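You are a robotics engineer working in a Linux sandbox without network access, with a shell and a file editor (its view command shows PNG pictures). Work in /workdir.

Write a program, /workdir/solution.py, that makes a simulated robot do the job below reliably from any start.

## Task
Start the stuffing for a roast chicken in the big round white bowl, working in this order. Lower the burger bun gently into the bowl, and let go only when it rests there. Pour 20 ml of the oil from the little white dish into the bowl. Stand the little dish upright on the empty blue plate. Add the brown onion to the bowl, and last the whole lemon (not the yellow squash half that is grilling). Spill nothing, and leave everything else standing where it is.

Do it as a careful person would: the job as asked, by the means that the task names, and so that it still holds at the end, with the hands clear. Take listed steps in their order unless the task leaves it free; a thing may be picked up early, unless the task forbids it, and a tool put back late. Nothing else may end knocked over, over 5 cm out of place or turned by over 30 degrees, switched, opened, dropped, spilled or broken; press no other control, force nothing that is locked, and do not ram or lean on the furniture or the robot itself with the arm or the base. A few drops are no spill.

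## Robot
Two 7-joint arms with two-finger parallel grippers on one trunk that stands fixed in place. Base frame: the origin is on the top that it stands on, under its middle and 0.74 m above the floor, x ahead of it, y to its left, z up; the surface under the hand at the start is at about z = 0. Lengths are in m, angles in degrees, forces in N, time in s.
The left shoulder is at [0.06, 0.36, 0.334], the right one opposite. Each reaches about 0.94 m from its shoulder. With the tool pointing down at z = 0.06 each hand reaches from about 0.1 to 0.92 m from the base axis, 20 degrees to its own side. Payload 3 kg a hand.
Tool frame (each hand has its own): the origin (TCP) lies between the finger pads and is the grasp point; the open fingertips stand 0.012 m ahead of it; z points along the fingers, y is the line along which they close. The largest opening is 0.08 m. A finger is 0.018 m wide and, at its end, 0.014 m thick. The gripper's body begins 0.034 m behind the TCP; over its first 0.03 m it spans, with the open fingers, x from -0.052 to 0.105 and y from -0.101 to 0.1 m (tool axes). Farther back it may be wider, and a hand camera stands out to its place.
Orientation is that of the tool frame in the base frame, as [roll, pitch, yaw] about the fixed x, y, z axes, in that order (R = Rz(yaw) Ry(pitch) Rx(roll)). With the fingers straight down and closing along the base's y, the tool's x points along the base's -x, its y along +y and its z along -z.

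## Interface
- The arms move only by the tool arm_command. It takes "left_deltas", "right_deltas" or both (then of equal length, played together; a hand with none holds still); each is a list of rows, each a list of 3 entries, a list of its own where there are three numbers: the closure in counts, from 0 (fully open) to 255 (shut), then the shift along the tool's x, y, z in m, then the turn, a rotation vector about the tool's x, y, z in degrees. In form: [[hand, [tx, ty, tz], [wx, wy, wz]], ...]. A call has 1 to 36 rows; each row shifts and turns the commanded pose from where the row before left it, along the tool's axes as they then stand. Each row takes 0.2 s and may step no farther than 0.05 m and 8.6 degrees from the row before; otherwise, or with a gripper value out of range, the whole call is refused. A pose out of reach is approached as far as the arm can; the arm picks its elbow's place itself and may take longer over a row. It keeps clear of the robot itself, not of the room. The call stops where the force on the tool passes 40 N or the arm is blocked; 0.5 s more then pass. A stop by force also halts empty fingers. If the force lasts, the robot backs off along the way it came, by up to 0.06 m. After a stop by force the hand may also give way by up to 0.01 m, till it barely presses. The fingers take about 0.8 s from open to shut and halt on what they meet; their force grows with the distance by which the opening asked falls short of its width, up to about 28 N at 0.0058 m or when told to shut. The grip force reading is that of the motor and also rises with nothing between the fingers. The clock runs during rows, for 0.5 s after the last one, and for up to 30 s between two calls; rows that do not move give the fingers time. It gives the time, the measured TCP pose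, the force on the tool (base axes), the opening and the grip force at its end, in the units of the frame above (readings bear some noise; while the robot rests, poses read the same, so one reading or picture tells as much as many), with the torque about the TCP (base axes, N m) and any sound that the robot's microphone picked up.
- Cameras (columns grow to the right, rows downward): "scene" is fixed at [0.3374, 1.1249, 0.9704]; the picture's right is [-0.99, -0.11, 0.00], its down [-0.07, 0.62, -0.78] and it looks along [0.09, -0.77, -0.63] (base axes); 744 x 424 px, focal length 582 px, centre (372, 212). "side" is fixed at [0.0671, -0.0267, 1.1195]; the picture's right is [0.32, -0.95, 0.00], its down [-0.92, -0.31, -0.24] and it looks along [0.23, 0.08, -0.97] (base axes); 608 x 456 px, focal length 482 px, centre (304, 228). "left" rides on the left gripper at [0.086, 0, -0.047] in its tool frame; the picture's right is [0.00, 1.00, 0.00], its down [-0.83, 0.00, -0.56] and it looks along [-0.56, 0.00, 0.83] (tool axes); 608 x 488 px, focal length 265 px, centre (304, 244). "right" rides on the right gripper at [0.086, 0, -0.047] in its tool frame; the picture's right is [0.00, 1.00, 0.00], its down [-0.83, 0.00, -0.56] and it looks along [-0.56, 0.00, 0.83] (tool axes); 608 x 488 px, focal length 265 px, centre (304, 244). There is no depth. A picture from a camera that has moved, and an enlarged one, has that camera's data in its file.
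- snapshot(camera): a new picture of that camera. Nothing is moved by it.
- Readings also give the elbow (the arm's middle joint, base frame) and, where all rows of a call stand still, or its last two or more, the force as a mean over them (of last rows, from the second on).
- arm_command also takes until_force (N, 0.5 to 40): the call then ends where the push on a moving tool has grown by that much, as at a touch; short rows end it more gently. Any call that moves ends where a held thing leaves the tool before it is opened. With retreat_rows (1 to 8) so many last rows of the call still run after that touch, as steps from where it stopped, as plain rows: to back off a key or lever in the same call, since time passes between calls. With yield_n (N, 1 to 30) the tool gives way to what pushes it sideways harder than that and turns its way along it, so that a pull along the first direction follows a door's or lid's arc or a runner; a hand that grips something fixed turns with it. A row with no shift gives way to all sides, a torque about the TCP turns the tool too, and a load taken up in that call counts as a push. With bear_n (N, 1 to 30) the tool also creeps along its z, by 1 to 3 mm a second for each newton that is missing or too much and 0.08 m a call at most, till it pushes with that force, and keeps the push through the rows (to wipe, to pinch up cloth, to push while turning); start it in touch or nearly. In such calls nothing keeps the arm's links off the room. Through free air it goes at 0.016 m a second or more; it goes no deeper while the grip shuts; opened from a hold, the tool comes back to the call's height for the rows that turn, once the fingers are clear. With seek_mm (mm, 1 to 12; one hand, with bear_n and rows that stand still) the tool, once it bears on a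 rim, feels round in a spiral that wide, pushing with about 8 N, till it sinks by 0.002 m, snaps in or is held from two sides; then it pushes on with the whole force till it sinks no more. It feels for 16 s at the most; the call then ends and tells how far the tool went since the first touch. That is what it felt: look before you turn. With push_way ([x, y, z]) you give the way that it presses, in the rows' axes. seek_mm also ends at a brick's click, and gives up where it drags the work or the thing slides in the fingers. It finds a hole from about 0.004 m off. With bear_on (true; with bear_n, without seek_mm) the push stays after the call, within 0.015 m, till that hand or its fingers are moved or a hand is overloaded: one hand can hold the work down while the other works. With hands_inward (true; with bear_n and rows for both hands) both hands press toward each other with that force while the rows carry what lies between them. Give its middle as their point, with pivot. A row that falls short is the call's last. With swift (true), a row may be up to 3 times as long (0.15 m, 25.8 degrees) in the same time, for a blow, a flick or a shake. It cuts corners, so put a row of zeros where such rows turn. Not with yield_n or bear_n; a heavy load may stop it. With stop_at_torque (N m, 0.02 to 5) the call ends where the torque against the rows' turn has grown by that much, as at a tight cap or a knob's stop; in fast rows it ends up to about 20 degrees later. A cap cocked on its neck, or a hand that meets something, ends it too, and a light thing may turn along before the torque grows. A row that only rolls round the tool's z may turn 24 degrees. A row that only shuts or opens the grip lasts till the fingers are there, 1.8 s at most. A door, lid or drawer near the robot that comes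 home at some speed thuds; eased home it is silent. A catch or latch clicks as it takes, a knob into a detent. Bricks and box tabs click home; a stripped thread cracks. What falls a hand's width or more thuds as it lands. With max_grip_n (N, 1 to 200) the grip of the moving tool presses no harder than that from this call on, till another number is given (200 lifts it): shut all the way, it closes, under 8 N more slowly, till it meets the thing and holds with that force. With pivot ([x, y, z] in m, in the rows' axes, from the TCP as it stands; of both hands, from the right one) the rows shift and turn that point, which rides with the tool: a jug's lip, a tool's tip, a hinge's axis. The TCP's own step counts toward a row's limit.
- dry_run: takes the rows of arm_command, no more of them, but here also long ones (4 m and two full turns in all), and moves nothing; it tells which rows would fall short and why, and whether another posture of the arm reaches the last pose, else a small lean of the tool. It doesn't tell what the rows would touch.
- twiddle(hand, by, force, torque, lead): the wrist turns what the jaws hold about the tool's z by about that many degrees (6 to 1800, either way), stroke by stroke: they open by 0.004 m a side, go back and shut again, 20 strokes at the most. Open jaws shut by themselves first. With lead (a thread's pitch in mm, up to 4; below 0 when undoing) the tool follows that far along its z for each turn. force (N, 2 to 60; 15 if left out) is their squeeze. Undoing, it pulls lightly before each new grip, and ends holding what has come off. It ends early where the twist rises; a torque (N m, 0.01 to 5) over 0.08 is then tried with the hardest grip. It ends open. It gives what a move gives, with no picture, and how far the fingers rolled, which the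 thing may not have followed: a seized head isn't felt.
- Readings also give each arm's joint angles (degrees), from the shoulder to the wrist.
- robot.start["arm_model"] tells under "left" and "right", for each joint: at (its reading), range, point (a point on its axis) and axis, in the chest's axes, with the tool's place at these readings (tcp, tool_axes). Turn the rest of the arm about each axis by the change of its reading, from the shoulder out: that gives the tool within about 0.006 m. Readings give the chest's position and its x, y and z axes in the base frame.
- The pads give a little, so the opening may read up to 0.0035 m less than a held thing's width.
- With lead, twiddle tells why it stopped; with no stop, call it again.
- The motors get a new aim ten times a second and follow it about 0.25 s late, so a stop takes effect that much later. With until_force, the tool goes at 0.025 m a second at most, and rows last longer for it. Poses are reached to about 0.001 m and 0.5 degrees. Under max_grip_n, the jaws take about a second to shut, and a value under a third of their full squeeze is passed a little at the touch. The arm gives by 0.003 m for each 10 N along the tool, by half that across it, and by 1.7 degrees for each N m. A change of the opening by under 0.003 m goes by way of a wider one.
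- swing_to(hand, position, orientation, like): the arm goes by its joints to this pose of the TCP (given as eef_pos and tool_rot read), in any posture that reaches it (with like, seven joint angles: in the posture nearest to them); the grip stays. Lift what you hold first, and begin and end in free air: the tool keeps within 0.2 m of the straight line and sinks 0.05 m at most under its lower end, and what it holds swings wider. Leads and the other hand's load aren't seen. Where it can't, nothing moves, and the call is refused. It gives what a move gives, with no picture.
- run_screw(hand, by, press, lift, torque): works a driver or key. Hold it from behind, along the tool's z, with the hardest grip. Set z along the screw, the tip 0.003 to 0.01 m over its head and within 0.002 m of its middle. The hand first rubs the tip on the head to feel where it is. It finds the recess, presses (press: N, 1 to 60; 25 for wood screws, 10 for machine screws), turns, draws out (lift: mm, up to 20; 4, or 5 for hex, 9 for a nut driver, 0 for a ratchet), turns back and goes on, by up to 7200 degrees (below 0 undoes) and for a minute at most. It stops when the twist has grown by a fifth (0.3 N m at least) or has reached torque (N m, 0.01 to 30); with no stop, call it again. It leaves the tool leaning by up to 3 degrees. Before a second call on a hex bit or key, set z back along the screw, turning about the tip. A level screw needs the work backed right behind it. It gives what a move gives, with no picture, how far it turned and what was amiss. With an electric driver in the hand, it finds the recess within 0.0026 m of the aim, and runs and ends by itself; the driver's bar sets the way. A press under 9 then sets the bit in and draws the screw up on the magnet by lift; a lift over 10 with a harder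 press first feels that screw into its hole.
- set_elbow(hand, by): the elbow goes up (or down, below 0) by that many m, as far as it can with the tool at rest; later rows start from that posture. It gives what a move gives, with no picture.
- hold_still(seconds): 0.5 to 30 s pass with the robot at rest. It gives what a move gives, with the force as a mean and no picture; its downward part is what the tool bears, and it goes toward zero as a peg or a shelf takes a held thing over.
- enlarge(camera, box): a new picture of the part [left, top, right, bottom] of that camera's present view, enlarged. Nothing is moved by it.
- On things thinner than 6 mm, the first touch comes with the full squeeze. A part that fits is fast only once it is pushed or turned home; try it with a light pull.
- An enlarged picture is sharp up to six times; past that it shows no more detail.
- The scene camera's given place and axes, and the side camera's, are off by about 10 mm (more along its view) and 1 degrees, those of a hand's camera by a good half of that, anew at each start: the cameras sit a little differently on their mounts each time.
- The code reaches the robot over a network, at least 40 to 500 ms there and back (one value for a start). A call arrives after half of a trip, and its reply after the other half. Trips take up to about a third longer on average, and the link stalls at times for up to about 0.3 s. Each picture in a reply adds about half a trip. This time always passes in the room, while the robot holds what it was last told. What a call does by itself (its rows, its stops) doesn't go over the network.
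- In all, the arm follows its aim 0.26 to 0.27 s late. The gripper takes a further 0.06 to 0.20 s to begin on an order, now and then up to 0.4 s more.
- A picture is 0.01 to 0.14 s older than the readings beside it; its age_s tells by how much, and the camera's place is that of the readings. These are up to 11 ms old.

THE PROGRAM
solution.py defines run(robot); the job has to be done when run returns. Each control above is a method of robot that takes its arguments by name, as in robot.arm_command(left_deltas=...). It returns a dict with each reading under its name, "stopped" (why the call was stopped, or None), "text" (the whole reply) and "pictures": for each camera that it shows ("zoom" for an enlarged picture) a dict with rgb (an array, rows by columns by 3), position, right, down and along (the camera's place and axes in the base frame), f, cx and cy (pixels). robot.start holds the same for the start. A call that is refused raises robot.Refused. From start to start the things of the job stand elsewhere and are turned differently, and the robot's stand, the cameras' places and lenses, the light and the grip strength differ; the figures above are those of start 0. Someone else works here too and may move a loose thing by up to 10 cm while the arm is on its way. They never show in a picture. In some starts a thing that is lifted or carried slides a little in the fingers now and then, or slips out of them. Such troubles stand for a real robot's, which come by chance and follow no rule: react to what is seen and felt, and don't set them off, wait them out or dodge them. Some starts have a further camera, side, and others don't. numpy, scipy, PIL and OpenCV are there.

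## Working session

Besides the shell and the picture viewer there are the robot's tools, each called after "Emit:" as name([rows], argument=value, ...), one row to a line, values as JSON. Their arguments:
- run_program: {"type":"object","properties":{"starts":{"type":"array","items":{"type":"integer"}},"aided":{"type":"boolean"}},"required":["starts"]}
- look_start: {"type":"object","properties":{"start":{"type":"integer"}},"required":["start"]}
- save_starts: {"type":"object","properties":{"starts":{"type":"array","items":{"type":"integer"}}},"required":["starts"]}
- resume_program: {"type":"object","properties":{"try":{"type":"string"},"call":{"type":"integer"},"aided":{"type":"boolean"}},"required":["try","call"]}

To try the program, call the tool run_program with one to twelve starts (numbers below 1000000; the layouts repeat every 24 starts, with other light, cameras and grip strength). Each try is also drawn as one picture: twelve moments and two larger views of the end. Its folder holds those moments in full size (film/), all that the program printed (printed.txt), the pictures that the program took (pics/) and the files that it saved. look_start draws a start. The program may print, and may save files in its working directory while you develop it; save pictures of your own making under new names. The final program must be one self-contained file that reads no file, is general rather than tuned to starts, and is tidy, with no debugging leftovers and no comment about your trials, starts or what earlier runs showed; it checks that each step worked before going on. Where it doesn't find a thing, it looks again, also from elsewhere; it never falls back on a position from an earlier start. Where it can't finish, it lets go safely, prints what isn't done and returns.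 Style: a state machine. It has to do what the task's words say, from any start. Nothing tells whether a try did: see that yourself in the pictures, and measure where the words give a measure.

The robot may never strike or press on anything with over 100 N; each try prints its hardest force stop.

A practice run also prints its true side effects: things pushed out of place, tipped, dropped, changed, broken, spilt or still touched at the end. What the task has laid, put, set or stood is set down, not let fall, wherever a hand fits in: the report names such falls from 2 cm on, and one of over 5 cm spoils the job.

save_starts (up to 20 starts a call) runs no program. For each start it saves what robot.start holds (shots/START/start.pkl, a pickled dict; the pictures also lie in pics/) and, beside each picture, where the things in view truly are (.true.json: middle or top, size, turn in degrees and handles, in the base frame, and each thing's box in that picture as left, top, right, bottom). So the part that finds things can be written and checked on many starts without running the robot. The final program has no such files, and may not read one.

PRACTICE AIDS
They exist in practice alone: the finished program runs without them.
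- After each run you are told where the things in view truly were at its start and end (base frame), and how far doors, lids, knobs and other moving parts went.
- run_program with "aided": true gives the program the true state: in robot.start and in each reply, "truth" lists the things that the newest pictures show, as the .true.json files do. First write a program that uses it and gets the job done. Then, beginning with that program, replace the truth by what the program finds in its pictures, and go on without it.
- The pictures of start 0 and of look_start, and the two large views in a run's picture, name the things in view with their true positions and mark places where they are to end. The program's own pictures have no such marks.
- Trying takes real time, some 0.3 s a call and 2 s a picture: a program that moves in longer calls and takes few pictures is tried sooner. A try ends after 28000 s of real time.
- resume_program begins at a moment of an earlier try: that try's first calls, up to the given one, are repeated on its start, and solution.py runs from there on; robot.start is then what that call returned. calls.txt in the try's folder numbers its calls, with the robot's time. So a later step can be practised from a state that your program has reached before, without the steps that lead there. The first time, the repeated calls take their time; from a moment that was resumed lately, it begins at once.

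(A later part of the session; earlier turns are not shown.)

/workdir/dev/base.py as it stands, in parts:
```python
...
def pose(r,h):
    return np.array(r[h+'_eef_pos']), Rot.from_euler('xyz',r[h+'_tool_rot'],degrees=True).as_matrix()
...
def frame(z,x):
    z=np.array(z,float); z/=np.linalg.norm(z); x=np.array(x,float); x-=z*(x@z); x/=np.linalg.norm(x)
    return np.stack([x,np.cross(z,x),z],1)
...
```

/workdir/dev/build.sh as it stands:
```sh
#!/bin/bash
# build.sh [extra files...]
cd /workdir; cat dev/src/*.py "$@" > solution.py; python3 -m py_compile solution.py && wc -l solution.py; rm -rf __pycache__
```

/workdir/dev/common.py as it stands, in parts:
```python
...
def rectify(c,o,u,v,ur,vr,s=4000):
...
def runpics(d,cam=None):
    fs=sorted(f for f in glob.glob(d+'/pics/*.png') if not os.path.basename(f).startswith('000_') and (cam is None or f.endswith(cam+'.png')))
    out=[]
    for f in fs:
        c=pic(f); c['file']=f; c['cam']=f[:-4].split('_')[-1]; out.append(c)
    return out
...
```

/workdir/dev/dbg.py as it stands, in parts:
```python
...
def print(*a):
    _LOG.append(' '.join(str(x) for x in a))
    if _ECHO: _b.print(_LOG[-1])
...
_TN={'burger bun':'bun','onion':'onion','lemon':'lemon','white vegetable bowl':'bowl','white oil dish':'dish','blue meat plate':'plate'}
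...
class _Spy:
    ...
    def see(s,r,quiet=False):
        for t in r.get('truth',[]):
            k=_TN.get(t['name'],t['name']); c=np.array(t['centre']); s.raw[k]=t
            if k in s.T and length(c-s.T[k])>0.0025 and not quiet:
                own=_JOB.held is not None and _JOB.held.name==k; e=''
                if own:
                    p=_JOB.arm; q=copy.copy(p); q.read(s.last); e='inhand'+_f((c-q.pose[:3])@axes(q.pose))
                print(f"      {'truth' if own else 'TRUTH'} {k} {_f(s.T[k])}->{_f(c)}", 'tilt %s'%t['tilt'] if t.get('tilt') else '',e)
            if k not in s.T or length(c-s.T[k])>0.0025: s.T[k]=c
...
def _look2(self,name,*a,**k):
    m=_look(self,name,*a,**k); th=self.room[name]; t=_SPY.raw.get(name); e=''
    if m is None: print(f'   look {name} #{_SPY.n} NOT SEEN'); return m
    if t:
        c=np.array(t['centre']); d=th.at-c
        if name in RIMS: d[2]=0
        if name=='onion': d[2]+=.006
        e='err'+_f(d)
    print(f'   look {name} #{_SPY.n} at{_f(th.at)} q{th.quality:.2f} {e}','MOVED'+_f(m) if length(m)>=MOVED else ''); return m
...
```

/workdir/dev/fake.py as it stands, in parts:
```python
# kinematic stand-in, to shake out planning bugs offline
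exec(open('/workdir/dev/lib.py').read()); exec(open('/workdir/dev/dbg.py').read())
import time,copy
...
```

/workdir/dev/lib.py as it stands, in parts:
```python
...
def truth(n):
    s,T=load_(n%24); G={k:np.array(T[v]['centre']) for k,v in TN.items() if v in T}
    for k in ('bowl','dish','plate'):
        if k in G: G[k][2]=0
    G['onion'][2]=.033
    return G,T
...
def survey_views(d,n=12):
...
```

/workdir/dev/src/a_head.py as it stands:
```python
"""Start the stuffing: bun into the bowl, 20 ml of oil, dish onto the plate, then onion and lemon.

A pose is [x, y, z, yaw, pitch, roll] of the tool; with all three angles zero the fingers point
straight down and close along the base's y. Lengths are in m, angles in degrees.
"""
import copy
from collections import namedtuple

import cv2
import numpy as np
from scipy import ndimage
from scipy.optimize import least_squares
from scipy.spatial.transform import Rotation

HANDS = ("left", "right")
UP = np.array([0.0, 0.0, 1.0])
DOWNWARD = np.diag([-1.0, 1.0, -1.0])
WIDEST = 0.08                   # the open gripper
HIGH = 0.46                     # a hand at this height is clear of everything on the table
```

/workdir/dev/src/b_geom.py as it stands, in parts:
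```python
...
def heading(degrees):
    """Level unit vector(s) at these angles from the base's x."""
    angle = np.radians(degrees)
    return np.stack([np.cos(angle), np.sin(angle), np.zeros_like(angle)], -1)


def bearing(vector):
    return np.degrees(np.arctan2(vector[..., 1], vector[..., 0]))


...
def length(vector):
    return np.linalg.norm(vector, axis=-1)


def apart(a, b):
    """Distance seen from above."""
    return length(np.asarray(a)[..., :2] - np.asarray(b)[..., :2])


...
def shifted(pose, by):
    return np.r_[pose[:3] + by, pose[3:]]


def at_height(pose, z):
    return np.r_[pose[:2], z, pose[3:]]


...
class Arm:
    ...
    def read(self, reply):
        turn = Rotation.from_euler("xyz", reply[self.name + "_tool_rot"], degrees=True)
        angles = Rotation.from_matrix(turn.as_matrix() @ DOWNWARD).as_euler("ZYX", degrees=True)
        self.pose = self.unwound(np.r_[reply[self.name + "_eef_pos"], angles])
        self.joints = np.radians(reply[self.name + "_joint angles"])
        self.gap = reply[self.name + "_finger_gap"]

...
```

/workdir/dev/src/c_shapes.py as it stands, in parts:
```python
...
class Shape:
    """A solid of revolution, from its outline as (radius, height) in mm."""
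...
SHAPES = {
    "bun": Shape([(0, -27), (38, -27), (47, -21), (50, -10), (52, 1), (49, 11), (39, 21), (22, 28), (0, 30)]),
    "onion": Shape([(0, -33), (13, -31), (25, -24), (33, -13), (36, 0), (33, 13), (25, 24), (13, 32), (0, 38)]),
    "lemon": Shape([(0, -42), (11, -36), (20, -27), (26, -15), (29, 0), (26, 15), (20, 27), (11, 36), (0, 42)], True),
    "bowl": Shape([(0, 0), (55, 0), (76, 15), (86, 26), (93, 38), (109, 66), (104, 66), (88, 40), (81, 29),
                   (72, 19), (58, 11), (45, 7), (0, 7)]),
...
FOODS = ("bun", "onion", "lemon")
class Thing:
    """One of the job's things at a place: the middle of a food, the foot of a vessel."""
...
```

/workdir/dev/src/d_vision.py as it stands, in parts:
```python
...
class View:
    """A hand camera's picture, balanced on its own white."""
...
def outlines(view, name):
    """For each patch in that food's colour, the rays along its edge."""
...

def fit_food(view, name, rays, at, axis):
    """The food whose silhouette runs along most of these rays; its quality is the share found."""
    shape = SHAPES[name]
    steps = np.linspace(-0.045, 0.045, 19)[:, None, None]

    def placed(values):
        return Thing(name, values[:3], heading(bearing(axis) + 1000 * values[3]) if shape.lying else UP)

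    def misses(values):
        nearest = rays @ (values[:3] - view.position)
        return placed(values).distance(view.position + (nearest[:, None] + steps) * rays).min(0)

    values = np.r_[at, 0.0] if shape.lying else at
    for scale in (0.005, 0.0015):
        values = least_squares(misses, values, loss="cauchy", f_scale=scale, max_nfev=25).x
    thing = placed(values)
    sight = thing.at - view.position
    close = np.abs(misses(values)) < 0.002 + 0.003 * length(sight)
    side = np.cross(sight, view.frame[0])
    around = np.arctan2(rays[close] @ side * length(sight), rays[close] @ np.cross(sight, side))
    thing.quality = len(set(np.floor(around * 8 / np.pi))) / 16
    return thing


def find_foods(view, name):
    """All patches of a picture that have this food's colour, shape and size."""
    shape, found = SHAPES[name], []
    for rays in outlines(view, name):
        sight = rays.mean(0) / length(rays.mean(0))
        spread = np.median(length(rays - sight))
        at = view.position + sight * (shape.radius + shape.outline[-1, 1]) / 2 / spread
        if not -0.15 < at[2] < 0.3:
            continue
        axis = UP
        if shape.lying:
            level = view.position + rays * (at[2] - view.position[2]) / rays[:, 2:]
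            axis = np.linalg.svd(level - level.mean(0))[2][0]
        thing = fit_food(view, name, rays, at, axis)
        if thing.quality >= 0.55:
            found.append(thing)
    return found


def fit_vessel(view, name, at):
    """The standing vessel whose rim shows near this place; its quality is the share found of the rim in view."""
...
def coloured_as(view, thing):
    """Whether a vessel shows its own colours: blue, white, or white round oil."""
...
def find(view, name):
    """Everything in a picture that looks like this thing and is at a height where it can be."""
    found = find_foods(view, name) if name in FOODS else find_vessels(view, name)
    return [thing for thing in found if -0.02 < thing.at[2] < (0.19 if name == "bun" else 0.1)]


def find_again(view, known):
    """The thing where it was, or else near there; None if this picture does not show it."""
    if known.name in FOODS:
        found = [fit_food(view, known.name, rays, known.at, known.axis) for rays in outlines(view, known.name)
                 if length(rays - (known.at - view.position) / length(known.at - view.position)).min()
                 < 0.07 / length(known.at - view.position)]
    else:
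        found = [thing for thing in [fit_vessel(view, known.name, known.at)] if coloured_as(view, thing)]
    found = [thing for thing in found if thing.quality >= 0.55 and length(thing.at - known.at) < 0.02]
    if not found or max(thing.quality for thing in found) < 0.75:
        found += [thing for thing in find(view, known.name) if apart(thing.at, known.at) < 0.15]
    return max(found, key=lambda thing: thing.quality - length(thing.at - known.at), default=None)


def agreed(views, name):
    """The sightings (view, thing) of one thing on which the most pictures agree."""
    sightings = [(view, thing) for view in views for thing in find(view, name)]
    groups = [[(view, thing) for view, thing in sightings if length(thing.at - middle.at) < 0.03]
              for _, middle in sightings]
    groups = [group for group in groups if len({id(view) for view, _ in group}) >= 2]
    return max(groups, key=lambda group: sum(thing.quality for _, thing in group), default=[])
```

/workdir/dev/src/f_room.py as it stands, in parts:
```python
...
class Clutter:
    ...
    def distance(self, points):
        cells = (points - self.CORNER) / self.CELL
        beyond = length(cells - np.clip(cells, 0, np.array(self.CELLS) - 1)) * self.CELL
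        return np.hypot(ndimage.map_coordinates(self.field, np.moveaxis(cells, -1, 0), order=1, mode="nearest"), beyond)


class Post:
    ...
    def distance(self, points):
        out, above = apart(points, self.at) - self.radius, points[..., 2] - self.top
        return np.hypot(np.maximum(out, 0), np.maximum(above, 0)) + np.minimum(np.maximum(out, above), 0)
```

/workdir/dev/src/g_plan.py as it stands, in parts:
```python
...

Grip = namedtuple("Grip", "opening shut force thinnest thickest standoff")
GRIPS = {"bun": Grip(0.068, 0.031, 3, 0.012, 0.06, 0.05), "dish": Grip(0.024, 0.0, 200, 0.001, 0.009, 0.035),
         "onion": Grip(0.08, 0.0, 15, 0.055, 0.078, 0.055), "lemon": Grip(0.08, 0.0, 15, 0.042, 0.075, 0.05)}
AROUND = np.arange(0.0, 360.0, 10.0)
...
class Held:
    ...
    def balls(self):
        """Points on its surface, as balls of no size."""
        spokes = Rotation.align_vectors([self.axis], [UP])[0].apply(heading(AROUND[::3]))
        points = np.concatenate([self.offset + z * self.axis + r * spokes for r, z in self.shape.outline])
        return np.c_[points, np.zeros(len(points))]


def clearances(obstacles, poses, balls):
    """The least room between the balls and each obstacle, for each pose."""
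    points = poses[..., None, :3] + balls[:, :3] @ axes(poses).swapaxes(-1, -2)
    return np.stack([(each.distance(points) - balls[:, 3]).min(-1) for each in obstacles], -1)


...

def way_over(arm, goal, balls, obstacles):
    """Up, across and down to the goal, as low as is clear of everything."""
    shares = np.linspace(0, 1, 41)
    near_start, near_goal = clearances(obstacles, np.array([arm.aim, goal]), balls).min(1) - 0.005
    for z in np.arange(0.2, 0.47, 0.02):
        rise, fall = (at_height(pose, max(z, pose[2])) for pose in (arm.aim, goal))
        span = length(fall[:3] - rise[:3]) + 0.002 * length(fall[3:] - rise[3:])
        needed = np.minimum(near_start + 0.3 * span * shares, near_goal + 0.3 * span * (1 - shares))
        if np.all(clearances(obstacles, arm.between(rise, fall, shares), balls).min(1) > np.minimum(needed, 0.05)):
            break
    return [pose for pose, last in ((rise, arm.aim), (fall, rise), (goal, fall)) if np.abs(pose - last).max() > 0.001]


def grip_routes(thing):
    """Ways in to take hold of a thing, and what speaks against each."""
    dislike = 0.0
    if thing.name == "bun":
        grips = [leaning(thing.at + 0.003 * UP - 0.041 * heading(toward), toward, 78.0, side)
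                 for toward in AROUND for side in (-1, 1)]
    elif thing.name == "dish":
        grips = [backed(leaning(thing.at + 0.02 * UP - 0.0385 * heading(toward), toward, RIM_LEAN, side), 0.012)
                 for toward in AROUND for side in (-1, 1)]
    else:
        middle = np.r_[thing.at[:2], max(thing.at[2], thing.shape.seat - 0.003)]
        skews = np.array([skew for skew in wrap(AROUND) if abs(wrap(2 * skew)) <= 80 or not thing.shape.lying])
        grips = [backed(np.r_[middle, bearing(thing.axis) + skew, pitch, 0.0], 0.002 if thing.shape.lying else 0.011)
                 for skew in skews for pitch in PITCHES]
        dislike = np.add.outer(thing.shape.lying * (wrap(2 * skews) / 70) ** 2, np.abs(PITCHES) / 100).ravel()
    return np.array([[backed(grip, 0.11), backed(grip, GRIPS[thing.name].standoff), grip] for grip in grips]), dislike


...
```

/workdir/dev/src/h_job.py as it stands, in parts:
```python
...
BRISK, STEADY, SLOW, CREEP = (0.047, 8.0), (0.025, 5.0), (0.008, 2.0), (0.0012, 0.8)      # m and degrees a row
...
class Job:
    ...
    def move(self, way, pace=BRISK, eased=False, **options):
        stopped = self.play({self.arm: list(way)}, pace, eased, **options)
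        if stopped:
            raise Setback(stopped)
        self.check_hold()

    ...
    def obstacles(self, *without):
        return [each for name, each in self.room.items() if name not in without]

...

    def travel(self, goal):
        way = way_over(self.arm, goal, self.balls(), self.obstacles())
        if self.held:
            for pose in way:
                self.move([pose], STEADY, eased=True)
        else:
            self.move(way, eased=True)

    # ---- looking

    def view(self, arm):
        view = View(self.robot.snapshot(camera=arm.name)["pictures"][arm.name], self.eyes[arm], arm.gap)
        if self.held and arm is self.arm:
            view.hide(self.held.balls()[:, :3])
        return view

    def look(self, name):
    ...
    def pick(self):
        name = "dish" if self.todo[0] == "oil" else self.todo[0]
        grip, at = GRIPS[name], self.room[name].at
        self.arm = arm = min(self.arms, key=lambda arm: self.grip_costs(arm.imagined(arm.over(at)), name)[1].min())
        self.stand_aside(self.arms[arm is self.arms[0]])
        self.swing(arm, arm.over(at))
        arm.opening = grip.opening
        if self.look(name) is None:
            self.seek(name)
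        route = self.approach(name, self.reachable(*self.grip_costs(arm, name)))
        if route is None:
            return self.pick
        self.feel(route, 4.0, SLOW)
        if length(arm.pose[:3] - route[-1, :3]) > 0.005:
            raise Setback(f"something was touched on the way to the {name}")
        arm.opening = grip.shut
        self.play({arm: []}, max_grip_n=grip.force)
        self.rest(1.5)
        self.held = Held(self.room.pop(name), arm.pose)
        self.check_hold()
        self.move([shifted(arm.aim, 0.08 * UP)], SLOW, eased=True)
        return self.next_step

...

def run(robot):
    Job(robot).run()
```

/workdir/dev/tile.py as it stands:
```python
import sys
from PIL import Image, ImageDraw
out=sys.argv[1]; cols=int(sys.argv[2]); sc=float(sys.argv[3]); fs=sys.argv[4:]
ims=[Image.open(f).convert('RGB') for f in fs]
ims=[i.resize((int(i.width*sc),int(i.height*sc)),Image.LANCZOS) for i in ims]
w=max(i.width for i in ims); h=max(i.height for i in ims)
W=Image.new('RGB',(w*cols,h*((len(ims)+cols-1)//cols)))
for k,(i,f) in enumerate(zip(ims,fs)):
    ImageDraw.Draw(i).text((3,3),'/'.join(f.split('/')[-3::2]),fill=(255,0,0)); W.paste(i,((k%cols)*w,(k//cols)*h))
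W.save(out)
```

```bash
cd /workdir; for n in 0 1 2; do echo "#### $n"; ls runs/016_start$n | tr '\n' ' '; cut -c1-250 runs/016_start$n/log.txt | sed -n '1,200p' | grep -n -m1 -B14 -A4 'recover' ; done
```

```text
#### 0
calls.txt film film.png log.txt pics printed.txt solution.py 6-   look bun #23 at(319,228,138) q1.00 err(-1,0,0) 
7-   plan left best 0.07 took 0.07 end (312,188,141) (-10,0,78)
8-    #25 52s arm_ l (294,81,164) gap 67.8/0.1 F[-0.4, -0.5, 0.1] J(43,31,26,120,-38,111,82)  
9-    #26 53s hold l (294,81,164) gap 67.8/0.0 F[0.1, 0.06, -0.27] J(43,31,26,120,-38,111,82)  
10-   look bun #27 at(320,228,139) q1.00 err(0,0,1) 
11-    #28 55s arm_ l (305,138,153) gap 67.8/0.0 F[-0.1, -0.7, 0.5] J(40,26,25,130,-41,105,82)  
12-    #29 56s hold l (305,138,153) gap 67.8/0.1 F[0.18, -0.1, -0.03] J(40,26,25,130,-41,105,82)  
13-   look bun #30 at(321,227,139) q1.00 err(1,-1,1) 
14-    #31 60s arm_ l (314,187,142) gap 67.8/0.1 F[0.4, -1.0, -0.1] J(36,24,23,137,-44,100,82)  
15-    #32 63s arm_ l (314,187,141) gap 32.8/2.4 F[0.13, -0.07, 0.18] J(36,24,23,137,-44,100,82)  
16-    #33 65s hold l (314,187,141) gap 31.6/0.9 F[0.0, -0.1, -0.04] J(36,24,23,137,-44,100,82)  
17-    #34 68s arm_ l (314,186,191) gap 31.1/0.0 F[-0.9, 0.1, -1.1] J(36,15,24,139,-42,103,76) STOP stopped in row 10 (left hand): the held thing left the tool; the commanded pose is now the measured one 
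18-      truth bun (320,228,138)->(321,233,158)  inhand(0,-23,53)
19-pick: stopped in row 10 (left hand): the held thing left the tool; the commanded pose is now the measured one
20:== recover #34 t=68 todo=['bun']
21-    #35 69s hold l (313,186,191) gap 31.1/0.1 F[0.16, -0.09, -0.21] J(36,15,24,139,-42,103,76)  
22-    #36 72s arm_ l (307,148,259) gap 31.1/0.1 F[0.8, -0.4, -0.4] J(38,10,27,133,-38,112,70)  SOUND {'heard': 'thud'}
23-      truth bun (321,233,158)->(313,-26,24)  inhand(-37,-266,-117)
24-== lay_bun #36 t=72 todo=['bun']
#### 1
calls.txt film film.png log.txt pics printed.txt solution.py 6-   look bun #23 at(370,179,139) q1.00 err(0,1,1) 
7-   plan left best 0.04 took 0.04 end (370,138,142) (0,0,78)
8-    #25 59s arm_ l (370,30,164) gap 67.9/0.1 F[0.1, -1.1, 0.5] J(50,42,14,97,-36,118,75)  
9-    #26 60s hold l (370,30,164) gap 67.9/0.0 F[0.21, -0.08, 0.05] J(50,42,14,97,-36,118,75)  
10-   look bun #27 at(371,179,140) q1.00 err(1,1,2) 
11-    #28 64s arm_ l (371,88,154) gap 67.9/0.0 F[-0.5, -0.1, 0.1] J(46,36,13,109,-37,112,76)  
12-    #29 65s hold l (371,88,154) gap 67.9/0.0 F[0.08, -0.09, -0.04] J(46,36,13,109,-37,112,76)  
13-   look bun #30 at(372,178,139) q1.00 err(2,0,1) 
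14-    #31 69s arm_ l (371,138,142) gap 67.9/0.0 F[-0.2, -0.3, 0.3] J(43,32,12,118,-39,106,77)  
15-    #32 72s arm_ l (371,137,142) gap 33.8/0.2 F[0.02, -0.03, 0.02] J(43,32,12,118,-39,106,77)  
16-    #33 75s hold l (371,137,142) gap 31.2/1.9 F[-0.05, -0.08, 0.1] J(43,32,12,118,-39,106,77)  
17-    #34 78s arm_ l (370,138,198) gap 31.0/0.1 F[-0.3, 0.4, 1.3] J(43,25,13,120,-38,110,73) STOP stopped in row 11 (left hand): the held thing left the tool; the commanded pose is now the measured one 
18-      truth bun (370,178,138)->(368,186,158)  inhand(3,-30,56)
19-pick: stopped in row 11 (left hand): the held thing left the tool; the commanded pose is now the measured one
20:== recover #34 t=78 todo=['bun']
21-    #35 79s hold l (370,138,198) gap 31.0/0.0 F[-0.03, -0.04, 0.16] J(43,25,13,120,-38,110,73)  
22-    #36 83s arm_ l (370,98,266) gap 31.0/0.1 F[-0.1, 0.2, 0.6] J(46,22,14,112,-37,119,68)  
23-      truth bun (368,186,158)->(355,26,27)  inhand(15,-249,-22)
24-== lay_bun #36 t=83 todo=['bun']
#### 2
calls.txt film film.png log.txt pics printed.txt solution.py 57-    #34 73s arm_ r (345,98,224) gap 31.4/1.2 F[0.2, -0.8, -0.9] J(38,18,0,127,81,82,-55)  
58-      truth bun (320,128,138)->(322,129,211)  inhand(-2,-5,40)
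59-      TRUTH courgette piece (608,789,210)->(483,761,210)  
60-      TRUTH courgette piece (483,761,210)->(539,769,212)  
61-      TRUTH courgette piece (539,769,212)->(608,789,210)  
62-== lay_bun #34 t=73 todo=['bun']
63-      TRUTH courgette piece (608,789,210)->(483,761,210)  
64-      TRUTH courgette piece (483,761,210)->(539,769,212)  
65-      TRUTH courgette piece (539,769,212)->(608,789,210)  
66-   plan right best 0.02 took 0.02 end (661,-208,71) (40,0,30)
67-    #36 79s arm_ r (657,-202,221) gap 30.9/0.0 F[-0.3, -0.2, -0.9] J(14,45,-19,78,54,108,-52) STOP stopped in row 22 (right hand): the held thing left the tool; the commanded pose is now the measured one 
68-      truth bun (322,129,211)->(623,-163,37)  inhand(1,-134,136)
69-      TRUTH courgette piece (608,789,210)->(483,761,210)  
70-lay_bun: stopped in row 22 (right hand): the held thing left the tool; the commanded pose is now the measured one
71:== recover #36 t=79 todo=['bun']
72-    #37 80s hold r (657,-202,221) gap 30.9/0.1 F[0.22, -0.05, 0.15] J(14,45,-19,78,54,108,-52)  
73-      truth bun (623,-163,37)->(626,-167,36)  inhand(1,-138,132)
74-    #38 84s arm_ r (679,-228,301) gap 30.9/0.3 F[-0.5, -0.3, 0.2] J(9,44,-18,66,54,117,-45)  
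75-== lay_bun #38 t=84 todo=['bun']
```

```bash
cd /workdir && sed -i 's/Grip(0.068, 0.031, 3,/Grip(0.068, 0.0, 3,/' dev/src/g_plan.py && grep -v -E 'courgette|chicken|pepper ' runs/016_start2/log.txt | cut -c1-210 | grep -E -v '^    #.*(hold|swin)' | sed -n '38,175p' | grep -v -E '^    #[0-9]+ [0-9]+s arm_.*\)  $'
```

```text
   look dish #60 at(221,-314,0) q1.00 err(-1,1,0) 
   plan left best 0.57 took 0.57 end (214,-273,32) (-170,0,16)
   look dish #64 at(222,-315,0) q0.99 err(0,0,0) 
   look dish #67 at(221,-315,0) q0.93 err(-1,0,0) 
      truth dish (222,-315,15)->(221,-313,95)  inhand(0,35,27)
== pour #71 t=153 todo=['oil']
   plan left best 0.32 took 0.32 end (565,-184,145) (-40,0,-15)
      truth dish (221,-313,95)->(221,-313,182)  inhand(0,34,28)
      truth dish (221,-313,182)->(583,-163,182) tilt 1 inhand(0,35,27)
      truth dish (583,-163,182)->(583,-163,174) tilt 1 inhand(0,34,28)
   look bowl #77 at(625,-164,0) q0.81 err(-1,0,0) 
      truth dish (583,-163,174)->(582,-163,95)  inhand(0,35,27)
   look bowl #80 at(625,-164,0) q0.86 err(-1,0,0) 
      truth dish (582,-163,95)->(581,-164,103) tilt 17 inhand(0,34,28)
      truth dish (581,-164,103)->(581,-163,109) tilt 31 inhand(0,35,28)
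      truth dish (581,-163,109)->(582,-164,95)  inhand(0,34,28)
== stand_dish #85 t=195 todo=['dish']
   plan left best 0.00 took 0.00 end (554,78,41) (-40,0,16)
      truth dish (582,-164,95)->(582,-164,183)  inhand(0,34,27)
      truth dish (582,-164,183)->(579,109,182)  inhand(0,34,28)
      truth dish (579,109,182)->(579,109,134)  inhand(0,34,28)
   look plate #91 at(580,110,0) q0.86 err(0,0,0) 
      truth dish (579,109,134)->(580,110,56)  inhand(1,35,27)
   look plate #95 at(580,110,0) q0.86 err(0,0,0) 
      truth dish (580,110,56)->(580,108,30)  inhand(0,34,28)
    #97 214s arm_ l (554,77,38) gap 4.5/19.9 F[-0.5, 0.7, 0.4] J(55,35,-23,123,-8,23,4) STOP stopped in row 11 (left hand): the force on the tool changed by as much as was asked; the commanded pose now lies on 
      truth dish (580,108,30)->(580,108,21)  inhand(0,34,28)
== pick #100 t=219 todo=['onion']
   look onion #105 at(268,339,29) q1.00 err(0,0,-4) 
   plan right best 0.15 took 0.15 end (268,339,41) (40,0,0)
   look onion #109 at(268,340,30) q1.00 err(0,1,-3) 
   look onion #112 at(268,340,29) q1.00 err(0,1,-4) 
    #113 251s arm_ r (268,340,43) gap 80.1/0.1 F[-0.2, 0.2, -0.1] J(38,70,52,75,-57,62,58) STOP stopped in row 8 (right hand): the force on the tool changed by as much as was asked; the commanded pose now lies 
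      truth onion (268,339,39)->(268,340,120)  inhand(0,0,4)
== add #116 t=258 todo=['onion']
   plan right best 0.04 took 0.04 end (635,-101,92) (60,0,0)
      truth onion (268,340,120)->(268,339,377)  inhand(0,-1,4)
      truth onion (268,339,377)->(634,-103,377) tilt 1 inhand(0,0,5)
      truth onion (634,-103,377)->(634,-102,197) tilt 1 inhand(0,0,4)
   look bowl #122 at(625,-164,0) q0.85 err(-1,0,0) 
      truth onion (634,-102,197)->(635,-101,123) tilt 1 inhand(0,0,4)
   look bowl #125 at(625,-164,0) q0.77 err(-1,0,0) 
      truth onion (635,-101,123)->(635,-101,98) tilt 1 inhand(0,0,5)
    #127 284s arm_ r (635,-101,84) gap 70.5/13.7 F[-0.4, 1.2, -1.0] J(-30,61,62,104,-64,59,0) STOP stopped in row 19 (right hand): the force on the tool changed by as much as was asked; the commanded pose now l
      truth onion (635,-101,98)->(635,-101,80) tilt 2 inhand(0,0,4)
      TRUTH onion (635,-101,80)->(639,-102,78) tilt 4 
== inspect #130 t=289 todo=['onion']
   look onion #133 NOT SEEN
== seek #133 t=290 todo=['onion']
   look onion #137 NOT SEEN
   look onion #141 NOT SEEN
   look onion #145 NOT SEEN
inspect: the onion is not in sight
== recover #145 t=305 todo=['onion']
== survey #150 t=319 todo=['onion']
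survey: not found: onion
== recover #169 t=341 todo=['onion']
== survey #174 t=383 todo=['onion']
survey: not found: onion
== recover #193 t=405 todo=['onion']
== survey #198 t=449 todo=['onion']
survey: not found: onion
== recover #217 t=473 todo=['onion']
== survey #222 t=503 todo=['onion']
survey: not found: onion
== recover #241 t=523 todo=['onion']
== survey #246 t=554 todo=['onion']
```

```bash
cd /workdir && python3 - <<'E'
exec(open('/workdir/dev/lib.py').read())
P=runpics('runs/016_start2')
print([(i,p['file'][-13:-4]) for i,p in enumerate(P[:45])])
E
```

```text
[(0, '/003_left'), (1, '004_right'), (2, '/007_left'), (3, '008_right'), (4, '/010_left'), (5, '011_right'), (6, '/014_left'), (7, '015_right'), (8, '/018_left'), (9, '019_right'), (10, '/021_left'), (11, '022_right'), (12, '028_right'), (13, '033_right'), (14, '036_right'), (15, '053_right'), (16, '057_right'), (17, '071_right'), (18, '/077_left'), (19, '/082_left'), (20, '/085_left'), (21, '/098_left'), (22, '/101_left'), (23, '/115_left'), (24, '/118_left'), (25, '119_right'), (26, '131_right'), (27, '136_right'), (28, '139_right'), (29, '151_right'), (30, '154_right'), (31, '162_right'), (32, '/163_left'), (33, '166_right'), (34, '/167_left'), (35, '170_right'), (36, '/171_left'), (37, '175_right'), (38, '/176_left'), (39, '/185_left'), (40, '186_right'), (41, '/188_left'), (42, '189_right'), (43, '/191_left'), (44, '192_right')]
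```

```bash
cd /workdir && P=runs/016_start2/pics; python3 dev/tile.py dev/v.png 3 0.7 $P/139_right.png $P/154_right.png $P/162_right.png $P/166_right.png $P/170_right.png $P/175_right.png
```

```text
(no output)
```

View /workdir/dev/v.png

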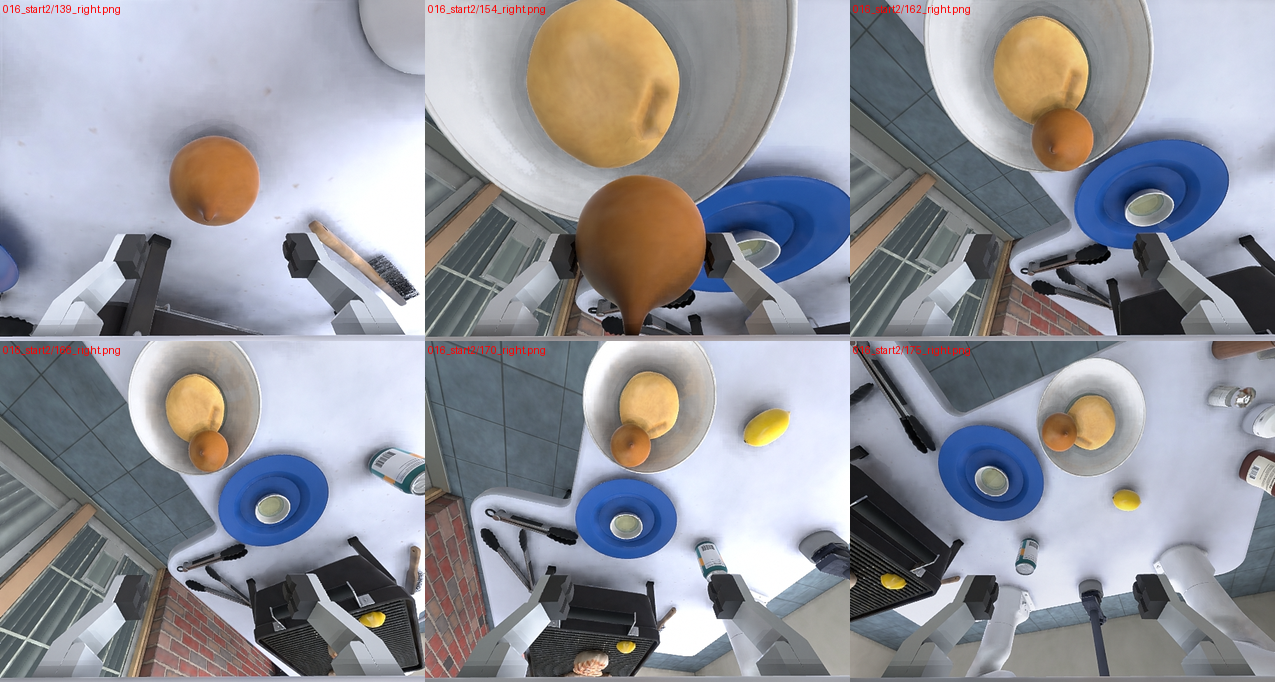

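```bash
cd /workdir && cat > dev/ed.py <<'E'
def sub(p,*pairs):
    p='/workdir/dev/src/'+p if '/' not in p else p; s=open(p).read()
    for a,b in pairs:
        assert s.count(a)==1,(p,a,s.count(a)); s=s.replace(a,b)
    open(p,'w').write(s)
def between(p,a,b,new):
    p='/workdir/dev/src/'+p if '/' not in p else p; s=open(p).read()
    i=s.index(a); j=s.index(b,i+1) if b else len(s)
    open(p,'w').write(s[:i]+new+s[j:])
E
python3 - <<'E'
exec(open('/workdir/dev/ed.py').read())
between('d_vision.py','def fit_food','def find_foods','''def fit_food(view, name, rays, at, axis):
    """The food near this place whose silhouette runs along the rays; its quality is the share of it found."""
    shape = SHAPES[name]
    steps = np.linspace(-0.045, 0.045, 19)[:, None, None]

    def placed(values):
        return Thing(name, values[:3], heading(bearing(axis) + 1000 * values[3]) if shape.lying else UP)

    def misses(values, rays):
        nearest = rays @ (values[:3] - view.position)
        return placed(values).distance(view.position + (nearest[:, None] + steps) * rays).min(0)

    values = np.r_[at, 0.0] if shape.lying else at
    for scale in (0.005, 0.0015):
        near = rays[np.abs(misses(values, rays)) < 3.5 * scale]
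        if len(near) < 20:
            return Thing(name, at, axis, 0.0)
        values = least_squares(lambda v: np.r_[misses(v, near), 0.04 * (v[:3] - at)], values,
                               loss="cauchy", f_scale=scale, max_nfev=25).x
    thing = placed(values)
    sight = thing.at - view.position
    close = rays[np.abs(misses(values, rays)) < 0.002 + 0.003 * length(sight)]
    side = np.cross(sight, view.frame[0])
    around = np.arctan2(close @ side * length(sight), close @ np.cross(sight, side))
    thing.quality = len(set(np.floor(around * 8 / np.pi))) / 16
    return thing


''')
between('d_vision.py','def find_again','def agreed','''def find_again(view, known):
    """The thing where it was, or else near there; None if this picture does not show it."""
    if known.name in FOODS:
        rays = np.concatenate([np.zeros((0, 3)), *outlines(view, known.name)])
        guesses = known.at + np.r_[[np.zeros(3)], 0.022 * heading(np.arange(0.0, 360.0, 60.0))]
        found = [fit_food(view, known.name, rays, guess, known.axis) for guess in guesses]
        found = [thing for thing in found if thing.quality >= 0.5 and abs(thing.at[2] - known.at[2]) < 0.025]
    else:
        found = [fit_vessel(view, known.name, known.at)]
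        found = [thing for thing in found if thing.quality >= 0.6 and coloured_as(view, thing)]
    if not found or max(thing.quality for thing in found) < 0.75:
        found += [thing for thing in find(view, known.name) if apart(thing.at, known.at) < 0.15]
    return max(found, key=lambda thing: thing.quality - 3 * length(thing.at - known.at), default=None)


''')
between('g_plan.py','def way_over','def grip_routes','''def way_over(arm, goal, balls, obstacles):
    """Up, across and down to the goal, as low as is clear of everything; it may bow in toward the shoulder."""
    near_start, near_goal = clearances(obstacles, np.array([arm.aim, goal]), balls).min(1) - 0.005
    shares = np.linspace(0, 1, 42)
    for z, bow in itertools.product(np.arange(0.2, HIGH + 0.01, 0.02), (0.15, 0.08, 0.0)[::-1]):
        rise, fall = (at_height(pose, max(z, pose[2])) for pose in (arm.aim, goal))
        middle = arm.between(rise, fall, [0.5])[0]
        middle = shifted(middle, -bow * (apart(middle, arm.shoulder) > 0.58) * heading(bearing(middle[:3] - arm.shoulder)))
        across = arm.between(np.array([rise, middle]), np.array([middle, fall]), shares[::2]).reshape(-1, 6)
        span = length(fall[:3] - rise[:3]) + 0.002 * length(fall[3:] - rise[3:])
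        needed = np.minimum(near_start + 0.3 * span * shares, near_goal + 0.3 * span * (1 - shares))
        if np.all(clearances(obstacles, across, balls).min(1) > np.minimum(needed, 0.05)):
            break
    way = [arm.aim, rise] + [middle] * (bow > 0) + [fall, goal]
    return [pose for last, pose in zip(way, way[1:]) if np.abs(pose - last).max() > 0.001]


'''.replace('(0.15, 0.08, 0.0)[::-1]','(0.0, 0.08, 0.15)'))
sub('a_head.py',('import copy\n','import copy\nimport itertools\n'))
sub('g_plan.py',('0.002 if thing.shape.lying else 0.011','0.002 if thing.shape.lying else 0.016'),
 ('thing.shape.seat - 0.003)','thing.shape.seat)'),
 ('"opening shut force','"opening force'),('0.068, 0.0, 3','0.068, 3'),('0.024, 0.0, 200','0.024, 200'),('0.08, 0.0, 15, 0.055','0.08, 15, 0.055'),('0.08, 0.0, 15, 0.042','0.08, 15, 0.042'))
between('h_job.py','    def travel','    # ---- looking','''    def travel(self, goal):
        self.move(way_over(self.arm, goal, self.balls(), self.obstacles()), STEADY if self.held else BRISK, eased=True)

''')
sub('h_job.py',('arm.opening = grip.shut','arm.opening = 0.0'))
sub('/workdir/dev/dbg.py',("            k=_TN.get(t['name'],t['name']);","            if t['name'] not in _TN and t['name'] not in ('drink can','olive oil bottle','pepper mill','salt shaker','barbecue sauce bottle','dial'): continue\n            k=_TN.get(t['name'],t['name']);"),
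 ("def run(robot):","MOST_SETBACKS=2\ndef run(robot):"))
E
python3 - <<'E'
exec(open('/workdir/dev/lib.py').read())
# onion outline from close views
d='runs/016_start2'; V,E,things,S=survey_views(d); print({k:(v.at,len(S[k])) for k,v in things.items()})
P={p['file'].split('/')[-1][:3]:p for p in runpics(d)}
for k in ('131','136','139','162','166','170','175'):
    v=View(P[k],E['right'],.08); kn=Thing('onion',[.268,.339,.03] if k<'140' else [.635,-.101,.07]); t=find_again(v,kn); print(k,t and (t.at,t.quality))
ims=[]
for dd,key,h,c in ((d,'139','right',[.268,.339,0]),('runs/015_start0','032','left',[.243,.367,0])):
    V,E,things,S=survey_views(dd); p={p['file'].split('/')[-1][:3]:p for p in runpics(dd)}[key]
    v=View(p,E[h],.08); c=np.array(c); s=heading(bearing(c-v.position)+90)
    q=dict(p); q['position']=v.position; q['right'],q['down'],q['along']=v.frame
    ims.append(rectify(q,c,s,UP,(-.06,.06),(-.02,.1),4500))
save_('dev/v.png',tile_(ims,2))
E
```

```text
{'bun': (array([0.3198, 0.1285, 0.1387]), 8), 'onion': (array([0.2685, 0.3396, 0.029 ]), 4), 'lemon': (array([ 0.3993, -0.2111,  0.0289]), 9), 'bowl': (array([ 0.6239, -0.1636, -0.    ]), 10), 'dish': (array([ 0.2208, -0.3137, -0.    ]), 7), 'plate': (array([ 0.5804,  0.1099, -0.    ]), 11)}
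131 (array([0.2685, 0.3367, 0.0358]), 1.0)
136 (array([0.2658, 0.3374, 0.0348]), 1.0)
139 (array([0.2657, 0.3375, 0.0329]), 1.0)
162 (array([ 0.6361, -0.1037,  0.0739]), 0.8125)
166 (array([ 0.6359, -0.1033,  0.0763]), 0.8125)
170 (array([ 0.6379, -0.1034,  0.076 ]), 0.75)
175 (array([ 0.6391, -0.1027,  0.0786]), 0.75)
```

View /workdir/dev/v.png

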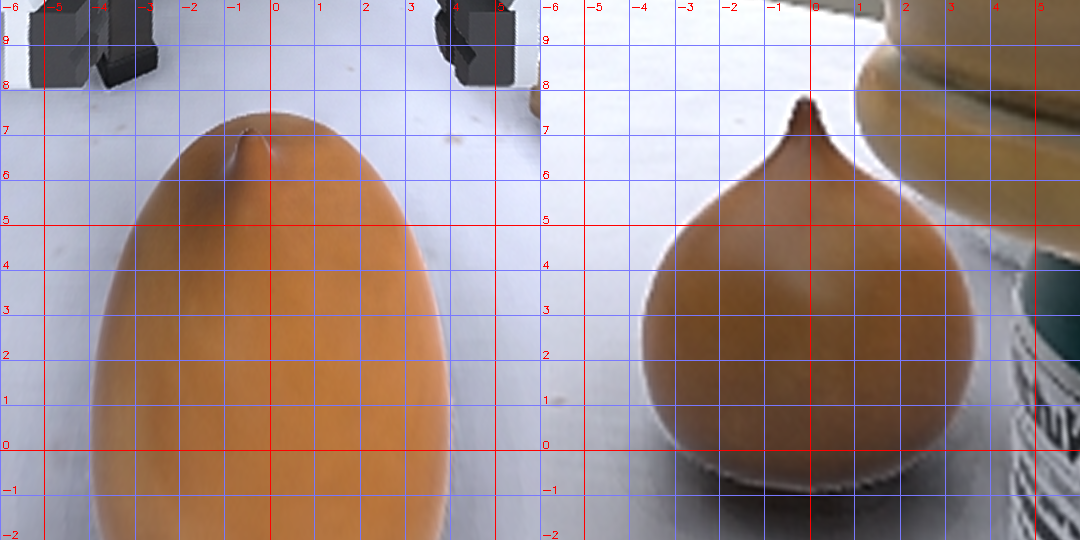

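```bash
cd /workdir && python3 - <<'E'
exec(open('/workdir/dev/ed.py').read())
between('c_shapes.py','    "onion": Shape','    "lemon"','''    "onion": Shape([(0, -26), (19, -24), (29, -18), (35, -9), (36.5, 0), (35, 11), (29, 23), (17, 33), (7, 40), (0, 51)]),
''')
sub('d_vision.py',('(shape.radius + shape.outline[-1, 1]) / 2 / spread','np.median(length(shape.outline)) / spread'))
sub('g_plan.py',('else 0.016)','else 0.019)'))
sub('/workdir/dev/dbg.py',("d[2]+=.006","d[2]+=.013"))
sub('/workdir/dev/lib.py',("G['onion'][2]=.033","G['onion'][2]=.026"))
exec(open('/workdir/dev/lib.py').read())
d='runs/016_start2'; V,E,things,S=survey_views(d); print({k:(v.at,len(S[k])) for k,v in things.items()})
P={p['file'].split('/')[-1][:3]:p for p in runpics(d)}
for k in ('131','136','139','162','166','170','175'):
    v=View(P[k],E['right'],.08); kn=Thing('onion',[.268,.339,.026] if k<'140' else [.635,-.101,.067]); t=find_again(v,kn); print(k,t and (t.at,t.quality))
E
dev/build.sh dev/dbg.py
```

```text
{'bun': (array([0.3198, 0.1285, 0.1387]), 8), 'onion': (array([0.2684, 0.3398, 0.0267]), 4), 'lemon': (array([ 0.3993, -0.2111,  0.0288]), 10), 'bowl': (array([ 0.6239, -0.1636, -0.    ]), 10), 'dish': (array([ 0.2208, -0.3138, -0.    ]), 7), 'plate': (array([ 0.5804,  0.1099, -0.    ]), 11)}
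131 (array([0.2672, 0.3417, 0.0229]), 1.0)
136 (array([0.2676, 0.339 , 0.0285]), 1.0)
139 (array([0.2675, 0.3391, 0.0282]), 1.0)
162 (array([ 0.6372, -0.102 ,  0.0679]), 0.8125)
166 (array([ 0.6369, -0.1018,  0.0686]), 0.8125)
170 (array([ 0.6374, -0.1017,  0.0682]), 0.75)
175 (array([ 0.6375, -0.1017,  0.0677]), 0.75)
1181 solution.py
```

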